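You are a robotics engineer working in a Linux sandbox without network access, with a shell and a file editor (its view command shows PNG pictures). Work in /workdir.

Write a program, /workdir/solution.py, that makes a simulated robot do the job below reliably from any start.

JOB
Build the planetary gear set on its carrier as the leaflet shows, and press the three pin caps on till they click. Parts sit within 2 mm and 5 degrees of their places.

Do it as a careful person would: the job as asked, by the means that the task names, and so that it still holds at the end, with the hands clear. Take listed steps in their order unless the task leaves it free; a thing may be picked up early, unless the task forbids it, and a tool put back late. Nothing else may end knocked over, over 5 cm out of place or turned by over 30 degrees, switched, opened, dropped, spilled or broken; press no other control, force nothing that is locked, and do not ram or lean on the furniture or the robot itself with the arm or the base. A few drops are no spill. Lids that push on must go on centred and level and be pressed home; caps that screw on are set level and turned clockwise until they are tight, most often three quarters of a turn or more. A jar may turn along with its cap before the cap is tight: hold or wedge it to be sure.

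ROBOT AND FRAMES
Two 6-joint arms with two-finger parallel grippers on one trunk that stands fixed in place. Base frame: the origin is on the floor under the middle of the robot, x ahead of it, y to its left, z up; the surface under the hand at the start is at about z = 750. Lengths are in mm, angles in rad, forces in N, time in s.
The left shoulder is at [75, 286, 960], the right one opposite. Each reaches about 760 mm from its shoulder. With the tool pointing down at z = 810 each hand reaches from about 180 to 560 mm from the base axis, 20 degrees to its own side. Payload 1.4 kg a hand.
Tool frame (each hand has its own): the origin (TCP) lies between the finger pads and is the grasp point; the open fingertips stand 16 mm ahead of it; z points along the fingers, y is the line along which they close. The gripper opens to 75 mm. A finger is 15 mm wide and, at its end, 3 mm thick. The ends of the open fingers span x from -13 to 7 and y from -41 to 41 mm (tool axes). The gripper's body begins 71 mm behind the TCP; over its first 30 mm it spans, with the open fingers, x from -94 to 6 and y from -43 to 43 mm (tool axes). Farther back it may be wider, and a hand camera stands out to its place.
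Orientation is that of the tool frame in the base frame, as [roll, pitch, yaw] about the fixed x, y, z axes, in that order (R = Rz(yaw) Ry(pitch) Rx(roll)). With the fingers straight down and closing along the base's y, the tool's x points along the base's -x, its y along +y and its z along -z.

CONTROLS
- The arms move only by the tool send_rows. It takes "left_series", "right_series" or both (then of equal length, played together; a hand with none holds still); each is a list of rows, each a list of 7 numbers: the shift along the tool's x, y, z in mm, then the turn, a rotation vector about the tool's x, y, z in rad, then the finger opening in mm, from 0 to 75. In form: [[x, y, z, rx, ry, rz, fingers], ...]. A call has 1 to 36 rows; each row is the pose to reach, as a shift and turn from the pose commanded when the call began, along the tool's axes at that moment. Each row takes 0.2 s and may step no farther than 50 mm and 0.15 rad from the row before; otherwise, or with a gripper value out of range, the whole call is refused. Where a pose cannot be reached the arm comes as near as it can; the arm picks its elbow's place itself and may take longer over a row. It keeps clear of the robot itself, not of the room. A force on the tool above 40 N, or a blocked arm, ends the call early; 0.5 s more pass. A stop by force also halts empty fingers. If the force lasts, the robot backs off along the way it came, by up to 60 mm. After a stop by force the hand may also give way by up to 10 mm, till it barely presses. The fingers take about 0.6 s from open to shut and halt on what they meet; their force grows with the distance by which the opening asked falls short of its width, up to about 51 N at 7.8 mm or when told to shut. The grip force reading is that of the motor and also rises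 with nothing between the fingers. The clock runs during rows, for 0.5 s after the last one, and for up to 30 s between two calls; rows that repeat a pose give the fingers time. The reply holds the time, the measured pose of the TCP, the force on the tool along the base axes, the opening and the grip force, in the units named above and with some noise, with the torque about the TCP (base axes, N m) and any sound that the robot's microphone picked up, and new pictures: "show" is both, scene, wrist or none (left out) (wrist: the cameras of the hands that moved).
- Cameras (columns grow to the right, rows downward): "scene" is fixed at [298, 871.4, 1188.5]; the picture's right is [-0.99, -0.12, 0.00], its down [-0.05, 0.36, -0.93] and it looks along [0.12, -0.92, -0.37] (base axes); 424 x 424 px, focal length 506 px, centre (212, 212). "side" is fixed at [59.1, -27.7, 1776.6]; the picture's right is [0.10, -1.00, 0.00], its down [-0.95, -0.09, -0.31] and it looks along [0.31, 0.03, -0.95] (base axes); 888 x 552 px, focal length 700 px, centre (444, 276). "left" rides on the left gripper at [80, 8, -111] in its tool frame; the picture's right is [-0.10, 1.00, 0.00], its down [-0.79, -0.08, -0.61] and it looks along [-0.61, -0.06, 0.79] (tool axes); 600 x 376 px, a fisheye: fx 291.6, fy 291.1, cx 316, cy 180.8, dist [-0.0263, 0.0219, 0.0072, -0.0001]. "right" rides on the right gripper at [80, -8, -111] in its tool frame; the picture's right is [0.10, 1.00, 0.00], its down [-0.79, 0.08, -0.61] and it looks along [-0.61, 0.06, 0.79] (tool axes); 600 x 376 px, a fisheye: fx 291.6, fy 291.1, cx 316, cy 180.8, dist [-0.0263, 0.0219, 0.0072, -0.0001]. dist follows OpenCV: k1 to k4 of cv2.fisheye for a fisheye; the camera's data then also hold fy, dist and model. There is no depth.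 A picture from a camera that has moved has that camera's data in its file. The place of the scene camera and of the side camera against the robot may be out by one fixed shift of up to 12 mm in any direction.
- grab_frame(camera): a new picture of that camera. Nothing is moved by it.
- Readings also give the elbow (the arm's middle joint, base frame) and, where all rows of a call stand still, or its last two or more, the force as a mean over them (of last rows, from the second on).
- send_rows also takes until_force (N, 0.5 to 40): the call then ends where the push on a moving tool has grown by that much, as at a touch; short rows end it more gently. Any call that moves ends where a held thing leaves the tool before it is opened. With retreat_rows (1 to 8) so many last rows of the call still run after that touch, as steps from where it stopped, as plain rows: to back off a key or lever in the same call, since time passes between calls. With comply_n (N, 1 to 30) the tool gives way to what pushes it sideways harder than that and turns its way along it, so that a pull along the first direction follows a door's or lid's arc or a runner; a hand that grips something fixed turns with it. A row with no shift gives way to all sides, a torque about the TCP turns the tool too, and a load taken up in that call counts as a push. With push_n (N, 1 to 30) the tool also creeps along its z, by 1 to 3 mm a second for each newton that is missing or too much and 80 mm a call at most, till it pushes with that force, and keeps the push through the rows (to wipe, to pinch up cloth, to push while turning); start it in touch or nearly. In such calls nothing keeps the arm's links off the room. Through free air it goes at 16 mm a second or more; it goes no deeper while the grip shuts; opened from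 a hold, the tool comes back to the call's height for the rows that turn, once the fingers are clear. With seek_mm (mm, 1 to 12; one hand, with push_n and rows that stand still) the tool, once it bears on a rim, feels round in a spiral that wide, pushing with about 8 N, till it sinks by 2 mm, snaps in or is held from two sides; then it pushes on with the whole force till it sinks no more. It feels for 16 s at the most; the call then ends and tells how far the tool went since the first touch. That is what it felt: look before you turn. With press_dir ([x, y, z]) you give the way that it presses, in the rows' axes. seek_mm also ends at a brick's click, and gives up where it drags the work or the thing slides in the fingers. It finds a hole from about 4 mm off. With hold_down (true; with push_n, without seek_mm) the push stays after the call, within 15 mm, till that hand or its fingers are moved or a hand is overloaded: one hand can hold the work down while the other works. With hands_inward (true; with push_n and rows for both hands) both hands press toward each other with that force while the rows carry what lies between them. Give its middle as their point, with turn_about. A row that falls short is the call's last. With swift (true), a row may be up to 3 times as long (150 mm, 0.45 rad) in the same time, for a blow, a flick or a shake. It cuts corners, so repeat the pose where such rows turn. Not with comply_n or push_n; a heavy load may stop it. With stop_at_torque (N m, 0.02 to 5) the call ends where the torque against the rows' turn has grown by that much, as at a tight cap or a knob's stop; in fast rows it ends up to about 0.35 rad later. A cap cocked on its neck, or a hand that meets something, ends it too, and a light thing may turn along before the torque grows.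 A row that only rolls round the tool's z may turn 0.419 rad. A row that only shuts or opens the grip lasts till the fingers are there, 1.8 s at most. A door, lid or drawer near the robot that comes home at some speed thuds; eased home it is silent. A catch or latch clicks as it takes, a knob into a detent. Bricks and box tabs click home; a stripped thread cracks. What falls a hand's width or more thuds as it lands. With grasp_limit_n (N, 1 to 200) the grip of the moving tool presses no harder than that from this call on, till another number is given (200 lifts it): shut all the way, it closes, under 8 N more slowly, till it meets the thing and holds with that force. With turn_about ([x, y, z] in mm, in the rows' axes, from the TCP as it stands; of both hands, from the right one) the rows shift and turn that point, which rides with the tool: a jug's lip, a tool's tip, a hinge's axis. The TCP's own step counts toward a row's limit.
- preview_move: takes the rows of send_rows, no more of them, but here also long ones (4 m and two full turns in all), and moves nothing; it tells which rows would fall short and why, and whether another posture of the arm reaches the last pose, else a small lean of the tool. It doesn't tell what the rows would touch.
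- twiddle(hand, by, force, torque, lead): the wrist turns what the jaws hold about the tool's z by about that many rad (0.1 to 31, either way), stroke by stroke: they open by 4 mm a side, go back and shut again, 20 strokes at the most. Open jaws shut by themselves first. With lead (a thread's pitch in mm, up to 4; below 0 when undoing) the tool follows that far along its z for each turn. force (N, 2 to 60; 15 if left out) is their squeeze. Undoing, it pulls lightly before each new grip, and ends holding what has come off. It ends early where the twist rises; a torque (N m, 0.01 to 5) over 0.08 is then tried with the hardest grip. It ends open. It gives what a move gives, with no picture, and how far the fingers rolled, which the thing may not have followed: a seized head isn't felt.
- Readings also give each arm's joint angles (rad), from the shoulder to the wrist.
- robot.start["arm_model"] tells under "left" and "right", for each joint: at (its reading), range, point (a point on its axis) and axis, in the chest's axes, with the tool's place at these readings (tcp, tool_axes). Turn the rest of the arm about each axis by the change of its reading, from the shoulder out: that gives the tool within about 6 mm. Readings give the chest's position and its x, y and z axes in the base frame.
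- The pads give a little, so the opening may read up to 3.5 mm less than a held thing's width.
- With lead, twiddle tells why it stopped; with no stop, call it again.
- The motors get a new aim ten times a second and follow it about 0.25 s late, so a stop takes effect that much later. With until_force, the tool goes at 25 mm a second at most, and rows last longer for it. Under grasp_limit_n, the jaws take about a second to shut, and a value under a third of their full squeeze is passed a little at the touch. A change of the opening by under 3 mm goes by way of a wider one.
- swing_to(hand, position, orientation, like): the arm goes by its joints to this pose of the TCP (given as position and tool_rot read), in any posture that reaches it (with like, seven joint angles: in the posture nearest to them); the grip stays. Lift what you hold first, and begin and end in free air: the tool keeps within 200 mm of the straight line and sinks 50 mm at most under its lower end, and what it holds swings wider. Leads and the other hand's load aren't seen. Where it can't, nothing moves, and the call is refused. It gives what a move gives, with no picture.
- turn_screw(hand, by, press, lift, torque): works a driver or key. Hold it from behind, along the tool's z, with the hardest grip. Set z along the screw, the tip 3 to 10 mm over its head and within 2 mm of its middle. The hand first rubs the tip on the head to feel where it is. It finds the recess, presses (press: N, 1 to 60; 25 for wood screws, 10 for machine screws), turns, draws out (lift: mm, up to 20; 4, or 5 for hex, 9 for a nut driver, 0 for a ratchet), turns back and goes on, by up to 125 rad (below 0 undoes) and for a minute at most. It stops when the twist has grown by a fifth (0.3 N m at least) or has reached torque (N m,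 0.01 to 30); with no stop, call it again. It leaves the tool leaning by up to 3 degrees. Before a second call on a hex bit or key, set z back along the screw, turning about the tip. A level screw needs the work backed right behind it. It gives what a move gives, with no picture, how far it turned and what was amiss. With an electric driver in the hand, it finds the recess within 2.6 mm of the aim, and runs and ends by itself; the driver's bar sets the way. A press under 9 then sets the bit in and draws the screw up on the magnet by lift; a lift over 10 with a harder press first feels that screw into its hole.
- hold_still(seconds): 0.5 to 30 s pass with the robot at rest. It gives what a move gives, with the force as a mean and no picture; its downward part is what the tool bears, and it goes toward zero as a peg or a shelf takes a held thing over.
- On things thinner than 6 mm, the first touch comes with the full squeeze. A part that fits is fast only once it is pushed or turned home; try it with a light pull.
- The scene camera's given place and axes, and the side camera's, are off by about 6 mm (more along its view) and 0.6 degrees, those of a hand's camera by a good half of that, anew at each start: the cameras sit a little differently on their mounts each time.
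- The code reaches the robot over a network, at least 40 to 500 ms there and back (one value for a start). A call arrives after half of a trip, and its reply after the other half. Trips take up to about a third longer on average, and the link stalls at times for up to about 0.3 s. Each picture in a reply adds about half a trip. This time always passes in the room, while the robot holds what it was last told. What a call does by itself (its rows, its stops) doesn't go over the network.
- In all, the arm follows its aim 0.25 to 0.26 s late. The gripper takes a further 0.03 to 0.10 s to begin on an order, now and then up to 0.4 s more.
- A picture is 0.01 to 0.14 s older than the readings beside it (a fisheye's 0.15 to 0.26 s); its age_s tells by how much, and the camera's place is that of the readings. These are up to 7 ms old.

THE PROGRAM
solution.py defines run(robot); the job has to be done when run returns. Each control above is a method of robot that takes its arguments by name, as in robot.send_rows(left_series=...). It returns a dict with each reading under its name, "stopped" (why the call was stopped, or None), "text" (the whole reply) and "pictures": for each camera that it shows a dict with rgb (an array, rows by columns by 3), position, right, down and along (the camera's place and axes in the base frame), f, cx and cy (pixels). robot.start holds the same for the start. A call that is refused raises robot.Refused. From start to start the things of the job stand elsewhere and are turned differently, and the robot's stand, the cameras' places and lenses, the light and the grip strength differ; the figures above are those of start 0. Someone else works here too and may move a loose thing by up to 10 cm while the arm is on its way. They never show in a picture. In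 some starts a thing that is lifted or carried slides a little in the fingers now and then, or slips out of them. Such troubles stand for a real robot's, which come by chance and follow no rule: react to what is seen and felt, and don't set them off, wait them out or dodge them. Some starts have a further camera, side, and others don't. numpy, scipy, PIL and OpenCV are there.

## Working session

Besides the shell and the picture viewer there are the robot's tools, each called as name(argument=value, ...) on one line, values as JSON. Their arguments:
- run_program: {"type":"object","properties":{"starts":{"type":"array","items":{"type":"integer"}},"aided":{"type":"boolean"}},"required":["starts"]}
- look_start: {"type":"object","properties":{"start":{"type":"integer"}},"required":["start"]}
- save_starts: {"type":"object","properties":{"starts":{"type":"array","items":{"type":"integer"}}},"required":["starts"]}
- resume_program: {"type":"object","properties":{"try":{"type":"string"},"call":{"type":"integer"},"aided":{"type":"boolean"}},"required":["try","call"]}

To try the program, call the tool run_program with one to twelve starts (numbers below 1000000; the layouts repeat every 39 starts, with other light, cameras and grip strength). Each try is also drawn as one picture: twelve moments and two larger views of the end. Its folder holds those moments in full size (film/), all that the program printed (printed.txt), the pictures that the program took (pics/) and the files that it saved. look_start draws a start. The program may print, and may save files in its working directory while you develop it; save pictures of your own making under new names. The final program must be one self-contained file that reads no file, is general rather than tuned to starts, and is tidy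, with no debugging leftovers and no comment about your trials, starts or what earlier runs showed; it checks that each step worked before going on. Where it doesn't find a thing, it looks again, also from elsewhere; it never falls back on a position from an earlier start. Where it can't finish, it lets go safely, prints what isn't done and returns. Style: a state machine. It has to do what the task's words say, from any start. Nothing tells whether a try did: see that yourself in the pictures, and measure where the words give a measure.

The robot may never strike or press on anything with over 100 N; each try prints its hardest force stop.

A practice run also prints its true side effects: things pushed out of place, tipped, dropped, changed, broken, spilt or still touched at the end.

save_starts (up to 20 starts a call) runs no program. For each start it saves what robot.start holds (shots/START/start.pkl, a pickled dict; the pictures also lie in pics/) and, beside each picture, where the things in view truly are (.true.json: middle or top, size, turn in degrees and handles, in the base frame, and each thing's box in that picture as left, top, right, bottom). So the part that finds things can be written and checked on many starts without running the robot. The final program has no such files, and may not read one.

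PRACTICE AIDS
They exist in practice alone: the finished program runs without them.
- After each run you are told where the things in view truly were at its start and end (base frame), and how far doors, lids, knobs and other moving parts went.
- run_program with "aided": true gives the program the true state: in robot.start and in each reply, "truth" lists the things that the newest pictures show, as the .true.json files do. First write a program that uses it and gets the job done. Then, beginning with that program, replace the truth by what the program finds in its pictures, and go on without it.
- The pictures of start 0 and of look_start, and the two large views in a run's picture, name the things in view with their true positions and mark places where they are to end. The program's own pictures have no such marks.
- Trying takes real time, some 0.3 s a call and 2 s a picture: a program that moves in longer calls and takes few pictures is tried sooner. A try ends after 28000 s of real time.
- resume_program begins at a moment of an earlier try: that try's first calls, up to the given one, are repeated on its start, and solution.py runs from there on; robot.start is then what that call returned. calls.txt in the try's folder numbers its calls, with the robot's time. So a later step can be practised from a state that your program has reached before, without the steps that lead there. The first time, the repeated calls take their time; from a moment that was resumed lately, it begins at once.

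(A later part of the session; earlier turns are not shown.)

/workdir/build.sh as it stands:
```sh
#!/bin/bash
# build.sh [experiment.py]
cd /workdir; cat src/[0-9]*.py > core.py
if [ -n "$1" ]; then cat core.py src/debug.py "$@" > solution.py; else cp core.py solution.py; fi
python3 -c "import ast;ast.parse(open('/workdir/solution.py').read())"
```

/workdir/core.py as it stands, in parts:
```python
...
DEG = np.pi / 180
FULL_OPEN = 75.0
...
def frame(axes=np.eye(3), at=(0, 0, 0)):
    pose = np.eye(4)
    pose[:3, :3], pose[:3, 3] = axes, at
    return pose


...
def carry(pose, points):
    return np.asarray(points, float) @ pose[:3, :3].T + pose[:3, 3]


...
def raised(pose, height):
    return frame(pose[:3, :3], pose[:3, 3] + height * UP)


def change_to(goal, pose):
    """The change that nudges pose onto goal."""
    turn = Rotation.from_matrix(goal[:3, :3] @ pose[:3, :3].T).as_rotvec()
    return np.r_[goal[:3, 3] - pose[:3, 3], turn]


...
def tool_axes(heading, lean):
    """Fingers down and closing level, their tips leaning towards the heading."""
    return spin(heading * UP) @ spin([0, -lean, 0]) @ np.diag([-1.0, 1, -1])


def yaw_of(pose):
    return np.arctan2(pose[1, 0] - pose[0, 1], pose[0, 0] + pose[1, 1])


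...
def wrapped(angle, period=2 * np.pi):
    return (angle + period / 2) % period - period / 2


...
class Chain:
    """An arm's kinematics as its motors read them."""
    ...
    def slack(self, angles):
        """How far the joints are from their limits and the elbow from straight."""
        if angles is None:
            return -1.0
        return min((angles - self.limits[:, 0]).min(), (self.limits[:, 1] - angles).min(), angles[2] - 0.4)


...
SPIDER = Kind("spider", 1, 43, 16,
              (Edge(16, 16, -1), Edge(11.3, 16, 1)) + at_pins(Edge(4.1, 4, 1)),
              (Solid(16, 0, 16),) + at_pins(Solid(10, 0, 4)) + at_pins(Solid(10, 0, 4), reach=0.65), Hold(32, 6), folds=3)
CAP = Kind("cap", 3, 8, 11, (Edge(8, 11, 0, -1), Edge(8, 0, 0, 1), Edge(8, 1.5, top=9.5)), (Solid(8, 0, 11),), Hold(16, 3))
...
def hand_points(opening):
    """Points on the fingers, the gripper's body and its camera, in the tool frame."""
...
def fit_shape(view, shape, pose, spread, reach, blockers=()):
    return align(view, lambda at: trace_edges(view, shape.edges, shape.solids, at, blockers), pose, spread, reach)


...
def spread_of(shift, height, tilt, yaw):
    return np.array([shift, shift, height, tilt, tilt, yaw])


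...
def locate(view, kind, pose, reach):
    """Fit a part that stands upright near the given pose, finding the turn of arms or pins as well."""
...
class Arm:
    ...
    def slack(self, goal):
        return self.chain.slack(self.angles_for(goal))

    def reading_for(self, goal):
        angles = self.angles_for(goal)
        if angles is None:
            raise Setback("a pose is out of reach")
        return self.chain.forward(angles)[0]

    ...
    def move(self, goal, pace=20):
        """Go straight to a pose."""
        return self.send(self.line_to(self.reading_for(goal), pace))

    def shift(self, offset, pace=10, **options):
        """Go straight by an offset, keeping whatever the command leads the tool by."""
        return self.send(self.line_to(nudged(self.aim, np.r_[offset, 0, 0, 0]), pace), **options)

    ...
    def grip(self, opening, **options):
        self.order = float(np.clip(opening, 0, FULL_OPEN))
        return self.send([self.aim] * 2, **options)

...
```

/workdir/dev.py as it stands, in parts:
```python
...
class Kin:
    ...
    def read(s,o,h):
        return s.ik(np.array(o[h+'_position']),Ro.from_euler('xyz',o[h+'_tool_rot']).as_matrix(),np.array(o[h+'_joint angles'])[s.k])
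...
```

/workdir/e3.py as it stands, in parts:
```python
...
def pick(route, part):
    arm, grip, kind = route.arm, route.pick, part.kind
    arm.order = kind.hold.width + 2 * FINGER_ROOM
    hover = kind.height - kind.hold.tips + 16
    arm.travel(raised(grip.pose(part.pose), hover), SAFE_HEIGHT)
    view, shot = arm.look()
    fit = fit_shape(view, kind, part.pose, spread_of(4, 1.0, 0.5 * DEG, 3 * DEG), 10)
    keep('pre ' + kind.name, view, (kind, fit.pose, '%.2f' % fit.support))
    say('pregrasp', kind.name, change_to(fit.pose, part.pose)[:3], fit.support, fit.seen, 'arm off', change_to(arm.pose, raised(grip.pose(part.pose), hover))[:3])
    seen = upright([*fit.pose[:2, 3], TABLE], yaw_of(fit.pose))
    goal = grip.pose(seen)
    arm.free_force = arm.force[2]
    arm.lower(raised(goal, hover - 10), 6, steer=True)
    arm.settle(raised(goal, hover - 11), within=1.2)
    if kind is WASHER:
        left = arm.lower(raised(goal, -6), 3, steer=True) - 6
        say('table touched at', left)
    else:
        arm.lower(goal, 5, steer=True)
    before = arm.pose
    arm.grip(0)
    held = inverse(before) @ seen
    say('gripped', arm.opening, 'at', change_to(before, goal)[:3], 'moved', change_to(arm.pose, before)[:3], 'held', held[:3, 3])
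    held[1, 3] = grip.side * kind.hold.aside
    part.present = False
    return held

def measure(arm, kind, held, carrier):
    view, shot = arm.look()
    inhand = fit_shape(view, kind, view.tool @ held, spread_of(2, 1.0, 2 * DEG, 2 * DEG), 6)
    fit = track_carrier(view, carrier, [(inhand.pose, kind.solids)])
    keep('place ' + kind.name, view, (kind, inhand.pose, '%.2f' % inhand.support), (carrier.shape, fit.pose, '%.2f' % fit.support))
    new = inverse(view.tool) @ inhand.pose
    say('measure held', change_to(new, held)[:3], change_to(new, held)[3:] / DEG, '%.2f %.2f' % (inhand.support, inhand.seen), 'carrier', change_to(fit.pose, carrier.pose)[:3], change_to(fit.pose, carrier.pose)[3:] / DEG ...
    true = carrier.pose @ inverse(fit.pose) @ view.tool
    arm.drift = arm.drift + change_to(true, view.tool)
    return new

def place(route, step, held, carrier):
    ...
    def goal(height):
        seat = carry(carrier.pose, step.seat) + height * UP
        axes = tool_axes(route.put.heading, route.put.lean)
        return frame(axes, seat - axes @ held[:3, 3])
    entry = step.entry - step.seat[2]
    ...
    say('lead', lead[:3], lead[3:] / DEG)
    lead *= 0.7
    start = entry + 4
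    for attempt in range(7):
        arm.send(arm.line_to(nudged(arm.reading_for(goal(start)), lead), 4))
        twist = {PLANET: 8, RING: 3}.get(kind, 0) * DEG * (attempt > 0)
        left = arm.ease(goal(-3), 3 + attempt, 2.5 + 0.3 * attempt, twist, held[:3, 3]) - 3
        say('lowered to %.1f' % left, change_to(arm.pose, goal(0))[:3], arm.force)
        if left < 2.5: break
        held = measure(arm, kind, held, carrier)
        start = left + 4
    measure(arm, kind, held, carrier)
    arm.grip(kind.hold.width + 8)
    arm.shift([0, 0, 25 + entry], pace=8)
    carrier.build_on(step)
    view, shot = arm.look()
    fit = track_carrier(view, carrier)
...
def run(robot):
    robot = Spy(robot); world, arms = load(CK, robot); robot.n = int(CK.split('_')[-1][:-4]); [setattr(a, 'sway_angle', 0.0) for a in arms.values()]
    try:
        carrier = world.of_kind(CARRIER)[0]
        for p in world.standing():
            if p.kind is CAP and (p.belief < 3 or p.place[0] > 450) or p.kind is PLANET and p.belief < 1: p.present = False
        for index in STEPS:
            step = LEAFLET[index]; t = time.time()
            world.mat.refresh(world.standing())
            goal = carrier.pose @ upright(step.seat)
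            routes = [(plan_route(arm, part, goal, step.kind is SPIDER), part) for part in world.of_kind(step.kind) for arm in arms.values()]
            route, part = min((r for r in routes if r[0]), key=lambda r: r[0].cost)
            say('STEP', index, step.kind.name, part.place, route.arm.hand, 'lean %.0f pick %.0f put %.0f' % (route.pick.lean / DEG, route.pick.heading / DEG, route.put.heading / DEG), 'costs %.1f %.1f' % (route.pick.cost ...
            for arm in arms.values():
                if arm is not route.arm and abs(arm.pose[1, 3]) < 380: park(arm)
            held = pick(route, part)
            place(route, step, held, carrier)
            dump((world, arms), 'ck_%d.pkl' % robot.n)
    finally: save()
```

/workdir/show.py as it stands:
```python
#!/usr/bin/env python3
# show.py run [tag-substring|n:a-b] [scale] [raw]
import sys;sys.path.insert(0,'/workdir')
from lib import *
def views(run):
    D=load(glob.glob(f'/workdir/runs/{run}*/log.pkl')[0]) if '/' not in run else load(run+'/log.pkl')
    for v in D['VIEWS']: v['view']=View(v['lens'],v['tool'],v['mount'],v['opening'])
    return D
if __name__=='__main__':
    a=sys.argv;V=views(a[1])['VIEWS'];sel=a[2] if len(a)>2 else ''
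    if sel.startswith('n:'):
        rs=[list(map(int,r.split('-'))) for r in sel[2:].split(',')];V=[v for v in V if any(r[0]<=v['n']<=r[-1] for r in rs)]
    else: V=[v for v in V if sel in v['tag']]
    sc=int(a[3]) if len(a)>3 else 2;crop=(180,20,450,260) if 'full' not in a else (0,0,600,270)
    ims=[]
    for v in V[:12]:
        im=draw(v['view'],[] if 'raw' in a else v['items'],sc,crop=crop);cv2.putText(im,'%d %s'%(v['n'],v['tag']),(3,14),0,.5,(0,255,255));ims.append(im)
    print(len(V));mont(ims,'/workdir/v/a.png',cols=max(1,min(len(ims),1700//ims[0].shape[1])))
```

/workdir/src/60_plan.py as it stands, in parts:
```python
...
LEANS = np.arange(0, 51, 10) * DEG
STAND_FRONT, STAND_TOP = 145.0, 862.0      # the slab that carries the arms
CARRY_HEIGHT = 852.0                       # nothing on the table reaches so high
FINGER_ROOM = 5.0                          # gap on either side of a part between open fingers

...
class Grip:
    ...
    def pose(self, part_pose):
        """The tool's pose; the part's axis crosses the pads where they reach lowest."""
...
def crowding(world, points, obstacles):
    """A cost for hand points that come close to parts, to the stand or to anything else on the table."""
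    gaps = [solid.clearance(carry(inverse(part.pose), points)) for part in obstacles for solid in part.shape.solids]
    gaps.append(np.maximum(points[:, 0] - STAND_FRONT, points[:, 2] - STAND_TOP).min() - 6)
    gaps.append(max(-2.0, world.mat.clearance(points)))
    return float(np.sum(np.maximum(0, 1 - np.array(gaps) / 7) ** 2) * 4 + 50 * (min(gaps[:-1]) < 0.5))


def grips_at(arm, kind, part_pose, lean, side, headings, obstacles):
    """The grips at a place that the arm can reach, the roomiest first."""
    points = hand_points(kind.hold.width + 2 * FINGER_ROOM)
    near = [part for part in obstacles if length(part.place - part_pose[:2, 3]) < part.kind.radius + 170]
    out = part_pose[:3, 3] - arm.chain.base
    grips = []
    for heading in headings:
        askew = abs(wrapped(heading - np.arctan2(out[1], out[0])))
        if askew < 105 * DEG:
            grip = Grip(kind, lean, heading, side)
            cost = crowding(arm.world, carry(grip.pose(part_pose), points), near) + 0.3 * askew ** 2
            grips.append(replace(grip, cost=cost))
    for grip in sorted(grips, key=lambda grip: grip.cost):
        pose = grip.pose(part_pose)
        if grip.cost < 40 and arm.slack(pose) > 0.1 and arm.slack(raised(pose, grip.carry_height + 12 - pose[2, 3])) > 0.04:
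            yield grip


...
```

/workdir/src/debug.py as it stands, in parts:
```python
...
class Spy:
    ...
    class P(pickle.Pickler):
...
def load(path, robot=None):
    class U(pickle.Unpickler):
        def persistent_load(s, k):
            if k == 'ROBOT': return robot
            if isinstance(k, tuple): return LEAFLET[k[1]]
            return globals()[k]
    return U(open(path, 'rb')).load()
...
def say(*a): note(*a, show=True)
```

```bash
cd /workdir && cat > /tmp/a.py <<'E'
from show import *
import re
D=load('runs/011_start0/log.pkl');st=pickle.load(open('shots/0/start.pkl','rb'));c=Chain(st,'left')
last=None
for x,y,h,l,o in D['R']:
    T=frame(tool_axes(h*DEG,l*DEG),[x,y,768]);P=carry(T,hand_points(30))
    gap=np.maximum(P[:,0]-145,P[:,2]-862).min()
    m=re.search(r'short by ([\d.]+)',o['text'])
    if (y,h,l)!=last: print();print(y,h,l,end=': ');last=(y,h,l)
    print('%d[%.0f]%s'%(x,gap,'X%s'%m.group(1)[:-2] if m else 'ok'),end=' ')
E
python3 - < /tmp/a.py
```

```text
-120 -90 20: 175[-20]X61 190[-5]X61 205[10]X49 220[25]X5 240[45]ok 
-120 -70 0: 175[-19]X60 190[-4]X60 205[7]X48 220[22]X47 240[42]ok 
-120 -70 20: 175[-32]X61 190[-17]X61 205[-6]X44 220[9]X12 240[29]ok 
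-120 -45 0: 175[-10]X60 190[5]X61 205[5]X10 220[5]ok 
-120 -45 20: 175[-33]X61 190[-33]X61 205[-33]X27 220[-27]X50 240[-8]X25 270[17]ok 
-120 0 0: 175[5]ok 
-120 0 20: 175[-33]X29 190[-33]X38 205[-33]X25 220[-33]X25 240[-27]X25 270[-6]X25 
-120 45 0: 175[-10]X60 190[5]X60 205[5]X9 220[5]ok 
-120 45 20: 240[-8]X24 270[17]X11 
60 -90 20: 175[-20]X61 190[-5]X60 205[10]X50 220[25]X5 240[45]ok 
60 -70 0: 175[-19]X60 190[-4]X60 205[7]X50 220[22]X48 240[42]ok 
60 -70 20: 175[-32]X61 190[-17]X61 205[-6]X43 220[9]X12 240[29]ok 
60 -45 0: 175[-10]X59 190[5]X59 205[5]X10 220[5]ok 
60 -45 20: 175[-33]X62 190[-33]X61 205[-33]X27 220[-27]X50 240[-8]X25 270[17]ok 
60 0 0: 175[5]ok 
60 0 20: 175[-33]X28 190[-33]X37 205[-33]X25 220[-33]X25 240[-27]X25 270[-6]X25 
60 45 0: 175[-10]X60 190[5]X59 205[5]X10 220[5]ok 
60 45 20: 175[-33]X61 190[-33]X60 205[-33]X27 220[-27]X50 240[-8]X24 270[17]X11 
200 -90 20: 175[-20]X61 190[-5]X61 205[10]X51 220[25]X6 240[45]ok 
200 -70 0: 175[-19]X60 190[-4]X60 205[7]X50 220[22]X48 240[42]ok 
200 -70 20: 175[-32]X61 190[-17]X61 205[-6]X44 220[9]X12 240[29]ok 
200 -45 0: 175[-10]X5 190[5]X59 205[5]X11 220[5]ok 
200 -45 20: 175[-33]X38 190[-33]X28 205[-33]X16 220[-27]X65 240[-8]X25 270[17]ok 
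200 0 0: 175[5]X14 190[5]ok 
200 0 20: 175[-33]X29 190[-33]X8 205[-33]X50 220[-33]X41 240[-27]X25 270[-6]X25 
200 45 0: 175[-10]X59 190[5]X59 205[5]X10 220[5]ok 
200 45 20: 175[-33]X61 190[-33]X61 205[-33]X27 220[-27]X50 240[-8]X24 270[17]X11 
200 90 0: 190[-5]X57 205[10]X42 220[25]X49 240[45]ok 
330 -90 20: 175[-20]X39 190[-5]X75 205[10]X51 220[25]X6 240[45]ok 
330 -70 0: 175[-19]X25 190[-4]X60 205[7]X50 220[22]X48 240[42]ok 
330 -70 20: 175[-32]X41 190[-17]X10 205[-6]X46 220[9]X12 240[29]ok 
330 -45 0: 175[-10]X61 190[5]X60 205[5]X12 220[5]ok 
330 -45 20: 190[-33]X61 205[-33]X28 220[-27]X52 240[-8]X23 270[17]ok 
330 0 0: 175[5]X71 190[5]X54 205[5]X29 220[5]X29 240[5]ok 
330 0 20: 205[-33]X84 220[-33]X69 240[-27]X45 270[-6]X23 
330 45 0: 175[-10]X10 190[5]X60 205[5]X10 220[5]ok 
330 45 20: 205[-33]X76 220[-27]X50 240[-8]X24 270[17]X11 
330 90 0: 175[-20]X31 190[-5]X57 205[10]X42 220[25]X49 240[45]ok 
330 90 20: 175[-20]X38 190[-5]X8 205[10]X44 220[25]X4 240[45]ok 
```

```bash
cd /workdir && python3 - <<'E'
s=open('src/60_plan.py').read()
s=s.replace("STAND_FRONT, STAND_TOP = 145.0, 862.0      # the slab that carries the arms","STAND_FRONT, STAND_TOP = 165.0, 858.0      # the robot keeps its hands this far from the slab under its arms")
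s=s.replace('''    gaps.append(np.maximum(points[:, 0] - STAND_FRONT, points[:, 2] - STAND_TOP).min() - 6)
''','')
s=s.replace("50 * (min(gaps[:-1]) < 0.5))","50 * (min(gaps[:-1], default=1) < 0.5))")
s=s.replace('''def grips_at(''','''def clear_of_stand(arm, pose):
    points = carry(arm.reading_for(raised(pose, -6)), OPEN_HAND)
    return np.maximum(points[:, 0] - STAND_FRONT, points[:, 2] - STAND_TOP).min() > 0


def grips_at(''')
s=s.replace('''        if grip.cost < 40 and arm.slack(pose) > 0.1 and arm.slack(raised(pose, grip.carry_height + 12 - pose[2, 3])) > 0.04:
''','''        if (grip.cost < 40 and arm.slack(pose) > 0.1 and clear_of_stand(arm, pose)
                and arm.slack(raised(pose, grip.carry_height + 12 - pose[2, 3])) > 0.04):
''')
s=s.replace("FINGER_ROOM = 5.0 ","OPEN_HAND = hand_points(FULL_OPEN)\nFINGER_ROOM = 5.0 ")
open('src/60_plan.py','w').write(s)
s=open('e3.py').read()
s=s.replace("step.kind is SPIDER), part)","step.kind is SPIDER, LEANS[:4]), part)")
s=s.replace("            route, part = min(","            if not any(r[0] for r in routes): say('no route', index); continue\n            route, part = min(")
open('e3.py','w').write(s)
E
cat > cfg.py <<'E'
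CK='/workdir/runs/010_start0/ck_168.pkl'; STEPS=range(3,8)
E
./build.sh e3.py cfg.py
```

```text
(no output)
```

resume_program(try="runs/010_start0", call=168)

```text
start 0: the program ran to its end; ended at 552 s after 138 calls; force stops 0; side effects: none; picture: runs/012_start0/film.png
truly, at the start (base frame, mm): pinion washer middle [392.0, -83.0, 751.0], turned -99.0 degrees; needle bearing middle [504.0, -131.0, 760.0], turned -38.0 degrees; planet pinion middle [560.0, -246.0, 760.0], turned -79.0 degrees; pinion washer middle [463.0, -180.0, 751.0], turned -120.0 degrees; needle bearing middle [204.0, -126.0, 760.0], turned -5.0 degrees; planet pinion middle [211.0, -218.0, 760.0], turned -166.0 degrees; pinion washer middle [326.0, -234.0, 751.0], turned -86.0 degrees; needle bearing middle [500.0, 2.0, 760.0], turned 76.0 degrees; planet pinion middle [256.0, -78.0, 760.0], turned -106.0 degrees; sun pinion middle [239.0, 54.0, 773.0], turned -108.0 degrees; ring gear middle [416.0, 252.0, 759.0], turned 133.0 degrees; carrier spider middle [247.0, 291.0, 758.0], turned 2.0 degrees; pin cap middle [388.0, -160.0, 755.0], turned 136.0 degrees; pin cap middle [307.0, 70.0, 755.0], turned -159.0 degrees; pin cap middle [287.0, 125.0, 755.0], turned -6.0 degrees; planet carrier middle [395.0, 65.0, 786.0], turned -90.0 degrees
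truly, at the end (base frame, mm): pinion washer middle [366.0, 81.0, 781.0], turned -29.0 degrees; needle bearing middle [366.0, 81.0, 792.0], turned -18.0 degrees; planet pinion middle [560.0, -246.0, 760.0], turned -79.0 degrees; needle bearing middle [424.0, 82.0, 792.0], turned -2.0 degrees; planet pinion middle [211.0, -218.0, 760.0], turned -166.0 degrees; pinion washer middle [395.0, 32.0, 781.0], turned -67.0 degrees; needle bearing middle [395.0, 32.0, 792.0], turned 56.0 degrees; planet pinion middle [424.0, 82.0, 792.0], turned -36.0 degrees; sun pinion middle [395.0, 65.0, 805.0], turned -111.0 degrees; ring gear middle [416.0, 252.0, 759.0], turned 133.0 degrees; carrier spider middle [247.0, 291.0, 758.0], turned 2.0 degrees; pin cap middle [388.0, -160.0, 755.0], turned 136.0 degrees; pin cap middle [307.0, 70.0, 755.0], turned -159.0 degrees; pin cap middle [287.0, 125.0, 755.0], turned -6.0 degrees; planet carrier middle [395.0, 65.0, 786.0], turned -90.0 degrees; red plug middle [260.0, -412.0, 758.0], turned 0.0 degrees
ier [-0.42  0.43 -0.01] [ 0.09 -0.01  0.14] 0.67 0.72
210 lead [ 0.24 -0.43 -0.17] [-0.16 -0.23  0.03]
220 lowered to -2.0 [ 0.2   1.99 -1.99] [-2.7 -1.7  4.7]
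221 measure held [-0.21 -0.2   0.02] [ 0.03 -0.85  0.  ] 0.31 0.51 carrier [-0.09  0.4  -0.12] [-0.07 -0.    0.05] 0.74 0.58
224 STEP 5 bearing [505.88   8.85] left lean 20 pick 330 put 310 costs 0.0 0.0 took 0.4
227 pregrasp bearing [ 0.42 -2.06  0.42] 0.5975609756097561 1.0 arm off [-1.31 -0.32  2.52]
238 gripped 14.4 at [-1.64 -0.04 -3.39] moved [ 0.7 -0.1  0.5] held [ 3.49  0.82 21.11]
240 measure held [-1.12 -0.04  1.19] [-0.05 -1.15  0.02] 0.71 0.51 carrier [ 0.07 -2.22 -0.11] [-0.29  0.06 -0.  ] 0.52 0.64
242 measure held [-0.99 -0.25  0.94] [ 0.62 -1.26 -0.22] 0.63 0.50 carrier [ 0.31  0.29 -0.14] [0.13 0.   0.33] 0.53 0.66
242 lead [-1.52  0.94 -1.78] [-0.21  0.02 -0.05]
250 lowered to -1.2 [ 1.59 -0.51 -1.2 ] [0.2 0.  3.8]
251 measure held [-0.21 -0.05 -0.16] [ 0.12 -1.29 -0.06] 0.61 0.50 carrier [ 0.92  0.37 -0.36] [-0.06 -0.05  0.12] 0.53 0.62
254 STEP 6 sun [244.05  57.94] left lean 0 pick 310 put 310 costs 0.0 0.0 took 0.3
256 pregrasp sun [ 0.23 -0.65 -0.47] 0.6339285714285714 1.0 arm off [-0.35 -1.98  1.92]
265 gripped 21.1 at [-0.36  0.95 -0.1 ] moved [-0.09 -0.2   0.1 ] held [-0.99 -0.24 43.9 ]
267 measure held [ 0.28 -0.03  0.43] [ 0.3  -0.06 -0.  ] 0.41 0.56 carrier [-0.47 -0.12  0.69] [-0.18  0.06  0.24] 0.57 0.49
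269 measure held [ 0.38 -0.04  0.4 ] [0.21 0.   0.  ] 0.38 0.56 carrier [0.35 0.06 0.11] [ 0.04 -0.22  0.26] 0.56 0.45
269 lead [ 2.55 -0.57  5.08] [-0.33 -0.57  0.02]
276 lowered to -0.4 [ 1.12 -0.27 -0.34] [ 1.5 -1.7  1.5]
277 measure held [ 0.3  -0.16  0.31] [ 0.32  0.49 -0.  ] 0.25 0.57 carrier [ 0.35 -0.82 -0.43] [-0.17  0.06 -0.22] 0.56 0.47
280 STEP 7 planet [263.06 -74.18] left lean 0 pick 300 put 10 costs 0.0 0.2 took 1.3
282 pregrasp planet [ 0.47 -0.74  0.32] 0.625 1.0 arm off [-1.39 -2.79  3.86]
290 gripped 32.4 at [-0.44  1.48  0.27] moved [ 0.32 -0.49 -0.29] held [-1.65 -0.36 23.26]
292 measure held [ 0.65 -0.29  0.01] [ 0.51 -0.43  0.  ] 0.69 1.00 carrier [-0.01 -0.29  0.53] [ 0.04 -0.04  0.32] 0.51 0.55
294 measure held [ 0.55 -0.36  0.12] [ 0.84 -0.42  0.01] 0.59 1.00 carrier [-0.12 -0.54  0.3 ] [-0.14  0.11 -0.15] 0.55 0.52
294 lead [ 1.71 -1.52  0.13] [-0.22 -0.07 -0.07]
302 lowered to -2.3 [ 1.31 -0.33 -2.32] [-2.6  1.1  0.7]
303 measure held [-1.57  0.26 -0.41] [-0.58  0.76 -0.  ] 0.34 1.00 carrier [ 0.09 -0.43 -0.38] [ 0.1  -0.01 -0.21] 0.46 0.53
```

```bash
cd /workdir && cat runs/012_start0/notes.txt | grep -v -E "settle| lower " | cut -c1-170 ; python3 show.py 012 n:172-190,256-310 2
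```

```text
0 STEP 3 bearing [ 212.32 -122.19] left lean 0 pick 330 put 330 costs 0.1 0.0 took 1.2
171 pregrasp bearing [ 0.25 -1.2   0.02] 0.35365853658536583 1.0 arm off [ 1.5  -1.63  2.77]
179 gripped 14.4 at [-0.85  0.88 -0.41] moved [ 0.  -0.1 -0.4] held [-1.31 -0.41 22.58]
181 measure held [-0.94 -0.19 -0.07] [ 0.33 -2.75  0.01] 0.65 0.45 carrier [-0.38 -0.52  0.53] [-0.13  0.11 -0.1 ] 0.64 0.83
183 measure held [ 0.31  0.72 -0.18] [-1.16 -0.64 -0.01] 0.36 0.48 carrier [0.54 0.43 0.12] [-0.    0.    0.14] 0.65 0.76
183 lead [0.33 0.5  0.42] [-0.16 -0.02  0.02]
185 ease [ 0.08  1.32 32.51] [0.04 0.04 0.01] lead [ 0.33 -0.8   0.78] lag 0.0 [-1.   1.3 -0.1]
186 ease [ 0.78 -0.68 27.91] [-0.23 -0.4  -0.11] lead [-0.37  1.2  -1.62] lag 2.4 [-1.2  1.2  1.1]
187 ease [ 0.88  0.62 20.81] [-0.23 -0.4  -0.05] lead [-0.47 -0.1  -1.52] lag 2.3 [-0.7 -0.2 -0.2]
188 ease [ 0.78  0.32 14.11] [-0.23 -0.2   0.07] lead [-0.37  0.2  -1.82] lag 2.6 [-3.   1.8  0.5]
189 ease [ 1.08 -0.18  7.11] [-0.32 -0.34  0.01] lead [-0.67  0.7  -1.82] lag 2.6 [ 4.8 -1.8 -0.2]
190 ease [0.88 0.12 0.61] [-0.35 -0.39  0.07] lead [-0.47  0.4  -2.32] lag 3.1 [-1.8  2.1 -0.3]
190 lowered to -2.4 [ 0.86  0.13 -2.36] [-1.8  2.1 -0.3]
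191 measure held [-0.64 -0.53 -0.06] [ 1.14 -1.23  0.04] 0.32 0.46 carrier [-0.28 -0.75 -0.11] [-0.    0.08  0.08] 0.61 0.72
194 STEP 4 bearing [ 511.66 -124.44] right lean 10 pick 20 put 50 costs 0.0 0.0 took 0.7
197 pregrasp bearing [ 0.65  1.07 -0.6 ] 0.6951219512195121 1.0 arm off [0.21 1.74 3.6 ]
206 gripped 14.4 at [ 0.71 -0.35 -0.76] moved [-0.32  0.8  -0.42] held [ 1.78  0.61 23.26]
208 measure held [-1.71  0.02  0.95] [ 0.1  -1.71 -0.01] 0.66 0.50 carrier [-0.23  0.75  0.61] [ 0.09 -0.03 -0.02] 0.71 0.75
210 measure held [-1.65  0.06  0.82] [-0.32 -1.8   0.06] 0.63 0.50 carrier [-0.42  0.43 -0.01] [ 0.09 -0.01  0.14] 0.67 0.72
210 lead [ 0.24 -0.43 -0.17] [-0.16 -0.23  0.03]
212 ease [ 1.66 -0.62 32.36] [-0.   -0.12 -0.18] lead [-1.11  0.16  0.46] lag 1.9 [-5.  -5.8 -1.2]
213 ease [ 0.86  0.38 26.76] [ 0.09 -0.19 -0.07] lead [-0.31 -0.84 -0.94] lag 3.3 [1.1 2.1 0.8]
214 ease [ 0.86  1.18 19.96] [ 0.26 -0.34 -0.07] lead [-0.31 -1.64 -1.14] lag 3.5 [-2.2 -2.7  0.1]
215 ease [ 0.66  1.18 14.06] [ 0.24 -0.46 -0.08] lead [-0.11 -1.64 -2.24] lag 4.6 [0.3 0.  0.9]
216 ease [1.06 1.18 7.96] [ 0.14 -0.31 -0.08] lead [-0.51 -1.64 -3.14] lag 5.5 [0.1 0.9 0.2]
217 ease [0.76 1.68 1.36] [ 0.27 -0.42 -0.08] lead [-0.21 -2.14 -3.54] lag 5.9 [-0.6 -0.8  0.4]
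218 ease [0.96 1.58 1.36] [ 0.41 -0.53 -0.08] lead [-0.41 -2.04 -6.54] lag 8.9 [-0.3  0.1  1.2]
219 ease [1.26 1.38 1.06] [ 0.41 -0.53 -0.08] lead [-0.71 -1.84 -9.24] lag 11.6 [-1.6 -2.   2.3]
220 ease [0.26 1.98 0.96] [ 0.24 -0.46  0.03] lead [  0.29  -2.44 -12.14] lag 14.5 [-2.7 -1.7  4.7]
220 lowered to -2.0 [ 0.2   1.99 -1.99] [-2.7 -1.7  4.7]
221 measure held [-0.21 -0.2   0.02] [ 0.03 -0.85  0.  ] 0.31 0.51 carrier [-0.09  0.4  -0.12] [-0.07 -0.    0.05] 0.74 0.58
224 STEP 5 bearing [505.88   8.85] left lean 20 pick 330 put 310 costs 0.0 0.0 took 0.4
227 pregrasp bearing [ 0.42 -2.06  0.42] 0.5975609756097561 1.0 arm off [-1.31 -0.32  2.52]
238 gripped 14.4 at [-1.64 -0.04 -3.39] moved [ 0.7 -0.1  0.5] held [ 3.49  0.82 21.11]
240 measure held [-1.12 -0.04  1.19] [-0.05 -1.15  0.02] 0.71 0.51 carrier [ 0.07 -2.22 -0.11] [-0.29  0.06 -0.  ] 0.52 0.64
242 measure held [-0.99 -0.25  0.94] [ 0.62 -1.26 -0.22] 0.63 0.50 carrier [ 0.31  0.29 -0.14] [0.13 0.   0.33] 0.53 0.66
242 lead [-1.52  0.94 -1.78] [-0.21  0.02 -0.05]
244 ease [ 0.31  1.07 32.38] [-0.23 -0.41 -0.09] lead [-1.19 -0.25 -0.61] lag 1.0 [0.3 0.2 1.4]
245 ease [ 0.31  0.57 27.18] [-0.25 -0.56 -0.22] lead [-1.19  0.25 -2.41] lag 2.8 [ 1.3 -0.2  0.5]
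246 ease [ 0.91 -0.23 21.18] [-0.42 -0.63 -0.24] lead [-1.79  1.05 -3.41] lag 3.8 [-0.1 -0.4  0.6]
247 ease [ 1.11  0.27 14.18] [-0.26 -0.65 -0.31] lead [-1.99  0.55 -3.41] lag 3.8 [ 0.3 -0.1  0.3]
248 ease [ 1.21 -0.23  5.68] [-0.29 -0.52 -0.13] lead [-2.09  1.05 -1.91] lag 2.3 [-0.2 -0.7 -0.7]
249 ease [ 1.31 -0.03  1.68] [-0.51 -0.79 -0.1 ] lead [-2.19  0.85 -3.59] lag 4.0 [-2.9  1.4  1.7]
250 ease [ 1.61 -0.53  1.78] [-0.29 -0.52 -0.13] lead [-2.49  1.35 -6.69] lag 7.1 [0.2 0.  3.8]
250 lowered to -1.2 [ 1.59 -0.51 -1.2 ] [0.2 0.  3.8]
251 measure held [-0.21 -0.05 -0.16] [ 0.12 -1.29 -0.06] 0.61 0.50 carrier [ 0.92  0.37 -0.36] [-0.06 -0.05  0.12] 0.53 0.62
254 STEP 6 sun [244.05  57.94] left lean 0 pick 310 put 310 costs 0.0 0.0 took 0.3
256 pregrasp sun [ 0.23 -0.65 -0.47] 0.6339285714285714 1.0 arm off [-0.35 -1.98  1.92]
265 gripped 21.1 at [-0.36  0.95 -0.1 ] moved [-0.09 -0.2   0.1 ] held [-0.99 -0.24 43.9 ]
267 measure held [ 0.28 -0.03  0.43] [ 0.3  -0.06 -0.  ] 0.41 0.56 carrier [-0.47 -0.12  0.69] [-0.18  0.06  0.24] 0.57 0.49
269 measure held [ 0.38 -0.04  0.4 ] [0.21 0.   0.  ] 0.38 0.56 carrier [0.35 0.06 0.11] [ 0.04 -0.22  0.26] 0.56 0.45
269 lead [ 2.55 -0.57  5.08] [-0.33 -0.57  0.02]
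271 ease [ 1.63 -0.37 25.54] [-0.1  -0.38 -0.05] lead [0.29 0.1  2.02] lag 2.1 [-0.1 -0.4 -1.8]
272 ease [ 0.73 -0.27 17.64] [-0.09 -0.21  0.01] lead [1.19 0.   2.92] lag 1.2 [ 1.  -0.6 -0.8]
273 ease [ 1.23 -0.07 10.14] [ 0.04 -0.1  -0.16] lead [ 0.69 -0.2   3.42] lag 0.7 [-1.1  0.2 -1.4]
274 ease [1.53 0.33 4.34] [-0.   -0.14  0.01] lead [ 0.39 -0.6   2.22] lag 1.9 [ 2.1 -1.3 -1.6]
275 ease [0.93 0.03 2.44] [-0.15 -0.42 -0.11] lead [ 0.99 -0.3  -0.22] lag 4.3 [-1.   1.2 -0.1]
276 ease [ 1.13 -0.27  2.64] [-0.1  -0.38 -0.11] lead [ 0.79  0.   -3.42] lag 7.5 [ 1.5 -1.7  1.5]
276 lowered to -0.4 [ 1.12 -0.27 -0.34] [ 1.5 -1.7  1.5]
277 measure held [ 0.3  -0.16  0.31] [ 0.32  0.49 -0.  ] 0.25 0.57 carrier [ 0.35 -0.82 -0.43] [-0.17  0.06 -0.22] 0.56 0.47
280 STEP 7 planet [263.06 -74.18] left lean 0 pick 300 put 10 costs 0.0 0.2 took 1.3
282 pregrasp planet [ 0.47 -0.74  0.32] 0.625 1.0 arm off [-1.39 -2.79  3.86]
290 gripped 32.4 at [-0.44  1.48  0.27] moved [ 0.32 -0.49 -0.29] held [-1.65 -0.36 23.26]
292 measure held [ 0.65 -0.29  0.01] [ 0.51 -0.43  0.  ] 0.69 1.00 carrier [-0.01 -0.29  0.53] [ 0.04 -0.04  0.32] 0.51 0.55
294 measure held [ 0.55 -0.36  0.12] [ 0.84 -0.42  0.01] 0.59 1.00 carrier [-0.12 -0.54  0.3 ] [-0.14  0.11 -0.15] 0.55 0.52
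294 lead [ 1.71 -1.52  0.13] [-0.22 -0.07 -0.07]
296 ease [ 1.83 -0.24 33.65] [ 0.07 -0.35 -0.07] lead [-0.46 -0.66 -0.55] lag 0.8 [ 0.2 -0.8 -0.2]
297 ease [ 1.43 -0.04 25.35] [ 0.17 -0.28 -0.07] lead [-0.06 -0.86  0.75] lag 0.0 [ 0.4 -0.8  0. ]
298 ease [ 2.03  0.06 20.25] [ 0.07 -0.35 -0.19] lead [-0.66 -0.96 -1.15] lag 1.9 [-0.4  0.4  0.1]
299 ease [ 1.23  0.56 13.95] [ 0.25 -0.03 -0.19] lead [ 0.14 -1.46 -1.85] lag 2.6 [ 0.8  0.  -0.7]
300 ease [1.03 0.16 5.95] [ 0.16 -0.16 -0.19] lead [ 0.34 -1.06 -0.85] lag 1.6 [-0.3  1.1 -0.6]
301 ease [ 1.63 -0.94  0.95] [ 0.16 -0.16 -0.19] lead [-0.26  0.04 -1.81] lag 2.6 [ 3.8 -0.9  2.2]
302 ease [ 1.33 -0.34  0.65] [-0.06 -0.6  -0.13] lead [ 0.04 -0.56 -4.51] lag 5.3 [-2.6  1.1  0.7]
302 lowered to -2.3 [ 1.31 -0.33 -2.32] [-2.6  1.1  0.7]
303 measure held [-1.57  0.26 -0.41] [-0.58  0.76 -0.  ] 0.34 1.00 carrier [ 0.09 -0.43 -0.38] [ 0.1  -0.01 -0.21] 0.46 0.53
12
```

View /workdir/v/a.png

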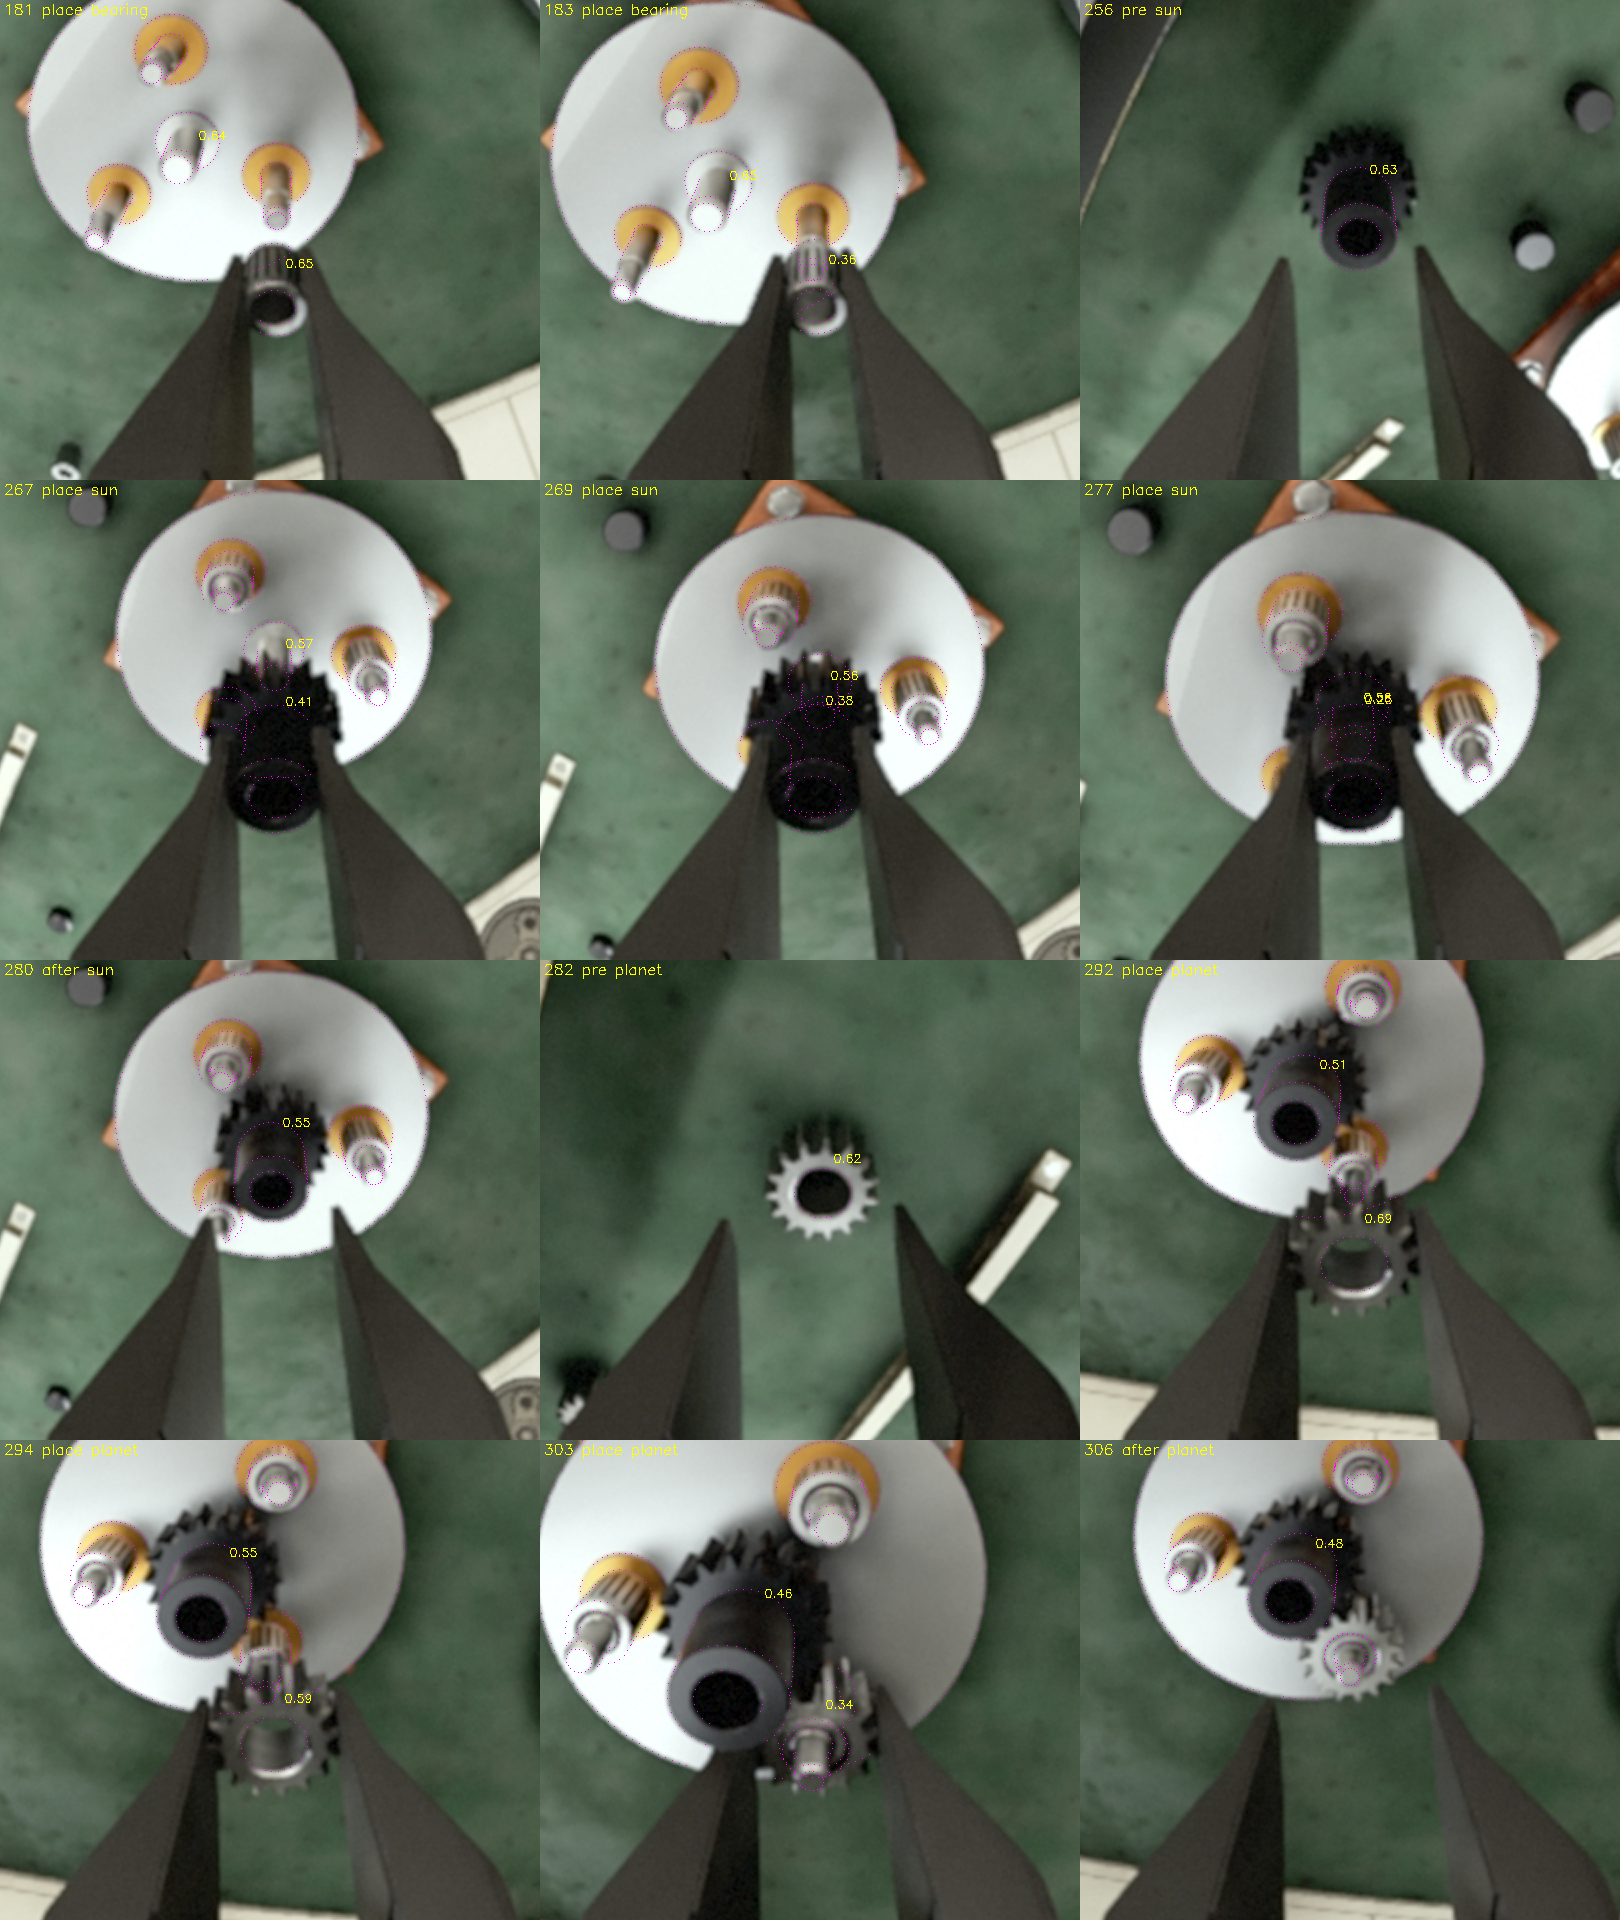

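```bash
cd /workdir && python3 - <<'E'
s=open('e3.py').read()
s=s.replace("LEANS[:4]","LEANS[:5]")
s=s.replace('''    measure(arm, kind, held, carrier)
    arm.grip(''','''    if kind is CAP:
        for k in range(12):
            r = arm.shift([0, 0, -4], pace=2); say('press', change_to(arm.pose, goal(0))[:3], arm.force)
            if 'click' in r['text'] or arm.force[2] > 28: break
    measure(arm, kind, held, carrier)
    arm.move(raised(arm.pose, 1))
    arm.grip(''')
s=s.replace("        if left < 2.5: break","        if left < (6 if kind is CAP else 3): break")
s=s.replace('''        axes = tool_axes(route.put.heading, route.put.lean)
''','''        heading = route.put.heading
        if kind is SPIDER: heading -= wrapped(yaw_of(frame(tool_axes(heading, route.put.lean)) @ held) - yaw_of(carrier.pose), 2 * np.pi / 3)
        axes = tool_axes(heading, route.put.lean)
''')
s=s.replace("    fit = fit_shape(view, kind, part.pose, spread_of(4, 1.0, 0.5 * DEG, 3 * DEG), 10)","    fit = locate(view, kind, part.pose, 10) if kind is SPIDER else fit_shape(view, kind, part.pose, spread_of(4, 1.0, 0.5 * DEG, 3 * DEG), 10)")
s=s.replace("    held[1, 3] = grip.side * kind.hold.aside\n","    held[1, 3] = grip.side * kind.hold.aside\n")
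open('e3.py','w').write(s)
E
ls runs/012_start0/; cat > cfg.py <<'E'
CK='/workdir/runs/012_start0/ck_306.pkl'; STEPS=range(8,15)
E
./build.sh e3.py cfg.py
```

```text
calls.txt
ck_194.pkl
ck_224.pkl
ck_254.pkl
ck_280.pkl
ck_306.pkl
film
film.png
log.pkl
notes.txt
pics
printed.txt
solution.py
```

resume_program(try="runs/012_start0", call=306)

```text
start 0: the program ran to its end; ended at 981 s after 231 calls; force stops 0; side effects: none; picture: runs/013_start0/film.png
truly, at the start (base frame, mm): pinion washer middle [392.0, -83.0, 751.0], turned -99.0 degrees; needle bearing middle [504.0, -131.0, 760.0], turned -38.0 degrees; planet pinion middle [560.0, -246.0, 760.0], turned -79.0 degrees; pinion washer middle [463.0, -180.0, 751.0], turned -120.0 degrees; needle bearing middle [204.0, -126.0, 760.0], turned -5.0 degrees; planet pinion middle [211.0, -218.0, 760.0], turned -166.0 degrees; pinion washer middle [326.0, -234.0, 751.0], turned -86.0 degrees; needle bearing middle [500.0, 2.0, 760.0], turned 76.0 degrees; planet pinion middle [256.0, -78.0, 760.0], turned -106.0 degrees; sun pinion middle [239.0, 54.0, 773.0], turned -108.0 degrees; ring gear middle [416.0, 252.0, 759.0], turned 133.0 degrees; carrier spider middle [247.0, 291.0, 758.0], turned 2.0 degrees; pin cap middle [388.0, -160.0, 755.0], turned 136.0 degrees; pin cap middle [307.0, 70.0, 755.0], turned -159.0 degrees; pin cap middle [287.0, 125.0, 755.0], turned -6.0 degrees; planet carrier middle [395.0, 65.0, 786.0], turned -90.0 degrees
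truly, at the end (base frame, mm): pinion washer middle [367.0, 82.0, 781.0], turned -23.0 degrees; needle bearing middle [367.0, 82.0, 792.0], turned -14.0 degrees; planet pinion middle [396.0, 33.0, 792.0], turned 4.0 degrees; needle bearing middle [424.0, 81.0, 792.0], turned 11.0 degrees; planet pinion middle [367.0, 81.0, 792.0], turned -46.0 degrees; pinion washer middle [395.0, 32.0, 781.0], turned -67.0 degrees; planet pinion middle [424.0, 80.0, 792.0], turned -23.0 degrees; sun pinion middle [395.0, 65.0, 805.0], turned -128.0 degrees; ring gear middle [396.0, 64.0, 789.0], turned 66.0 degrees; carrier spider middle [402.0, 69.0, 810.0], turned 30.0 degrees; pin cap middle [367.0, 82.0, 812.0], turned 97.0 degrees; pin cap middle [307.0, 70.0, 755.0], turned -159.0 degrees; pin cap middle [424.0, 81.0, 812.0], turned 60.0 degrees; planet carrier middle [395.0, 65.0, 786.0], turned -90.0 degrees; leaflet middle [697.0, 96.0, 883.0], turned -96.0 degrees
[ 1.44 -0.48 -0.54] [-0.32 -0.83 -0.47] 0.45 0.28
471 measure held [-0.02  0.09  0.02] [ 0.04 -0.09 -0.01] 0.44 0.42 carrier [ 0.6  -0.31 -0.22] [-0.12 -0.26 -0.25] 0.48 0.27
471 lead [ 0.28  0.68 -2.04] [-0.08  0.12  0.  ]
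475 lowered to 2.0 [-0.29 -0.55  2.01] [-1.4  0.5  4.5]
476 press [-0.39 -0.55  1.61] [-1.  -0.3  6. ]
477 press [-0.39 -0.55  1.31] [-0.9 -0.2  8.1]
   [478] {} heard: snap
478 press [-0.89 -0.85  0.51] [ 1.  -0.8 10.8]
479 press [-0.89 -0.84  0.11] [-1.2  2.  10.8]
480 press [-0.49 -0.44  0.11] [-0.8  0.8 13.4]
481 press [-0.69 -0.84  0.02] [-2.   1.  14.5]
482 press [-0.4  -0.33 -0.28] [-1.2  0.4 16.5]
483 press [-0.5  -0.32 -0.47] [-2.1  0.3 17.4]
484 press [ 0.2   0.39 -0.56] [-4.2  3.3 19.4]
485 press [-0.3  -0.52 -0.77] [-3.8  1.9 20.4]
486 press [-0.49 -0.93 -0.87] [-3.4  3.2 23. ]
487 press [-0.4  -0.62 -1.07] [-3.7  2.1 24.3]
488 measure held [ 2.09 -0.13 -0.54] [ 0.   -0.65  0.  ] 0.65 0.45 carrier [-0.6  -0.86 -1.37] [-0.06  0.36  0.09] 0.42 0.25
492 STEP 13 cap [ 395.73 -154.55] right lean 10 pick 20 put 340 costs 0.0 1.4 took 0.7
495 pregrasp cap [ 0.7   0.79 -0.87] 0.8157894736842105 1.0 arm off [1.66 2.61 5.49]
505 gripped 14.6 at [0.78 0.4  0.04] moved [-0.48 -0.41 -1.2 ] held [ 1.49 -0.08 20.06]
507 measure held [-1.05 -1.03  0.13] [ 0.11  0.37 -0.02] 0.38 0.42 carrier [0.21 0.43 0.71] [-0.23 -0.29 -0.22] 0.56 0.28
509 measure held [-1.4  0.1  0.3] [-0.1   0.27  0.02] 0.62 0.42 carrier [ 0.64 -0.25  0.87] [-0.19 -0.03  0.01] 0.44 0.25
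509 lead [ 3.34 -0.34 -1.39] [-0.07 -0.23 -0.01]
513 lowered to 6.1 [3.6  0.79 6.38] [-1.6 -1.8  4.9]
514 measure held [-0.11 -0.06  0.2 ] [-0.01  0.03  0.  ] 0.59 0.45 carrier [-0.67  0.68 -0.52] [ 0.21 -0.01  0.09] 0.47 0.26
520 lowered to 0.4 [ 1.96 -0.26  0.44] [1.1 1.7 5.6]
521 press [ 1.67 -0.17 -0.07] [-0.2  0.2  7.3]
522 press [ 1.86 -0.37 -0.25] [1.  0.5 8.2]
523 press [ 1.96 -0.46 -0.31] [-0.9 -0.5  8.5]
   [524] {} heard: snap
524 press [ 1.49 -0.56 -1.71] [-3.8 -3.5  8.6]
525 press [ 1.69 -0.66 -1.9 ] [-1.7 -1.9 11.6]
526 press [ 1.69 -0.66 -1.8 ] [-0.6 -0.8 11.6]
527 press [ 2.   -0.95 -1.75] [-0.1  2.5 14.3]
528 press [ 1.9  -0.75 -2.15] [-3.1 -3.4 13.4]
529 press [ 1.61 -0.85 -2.35] [-1.5 -2.1 16.5]
530 press [ 1.18 -0.45 -2.26] [-2.4 -3.3 17.5]
531 press [ 1.9  -1.05 -2.54] [-2.9 -4.  18.3]
532 press [ 1.6  -0.75 -2.65] [-2.6 -4.2 20.3]
533 measure held [2.89 0.91 0.04] [-0.35 -0.01  0.06] 0.35 0.53 carrier [-0.63  0.69 -1.23] [ 0.39  0.22 -0.31] 0.44 0.25
537 no route 14
```

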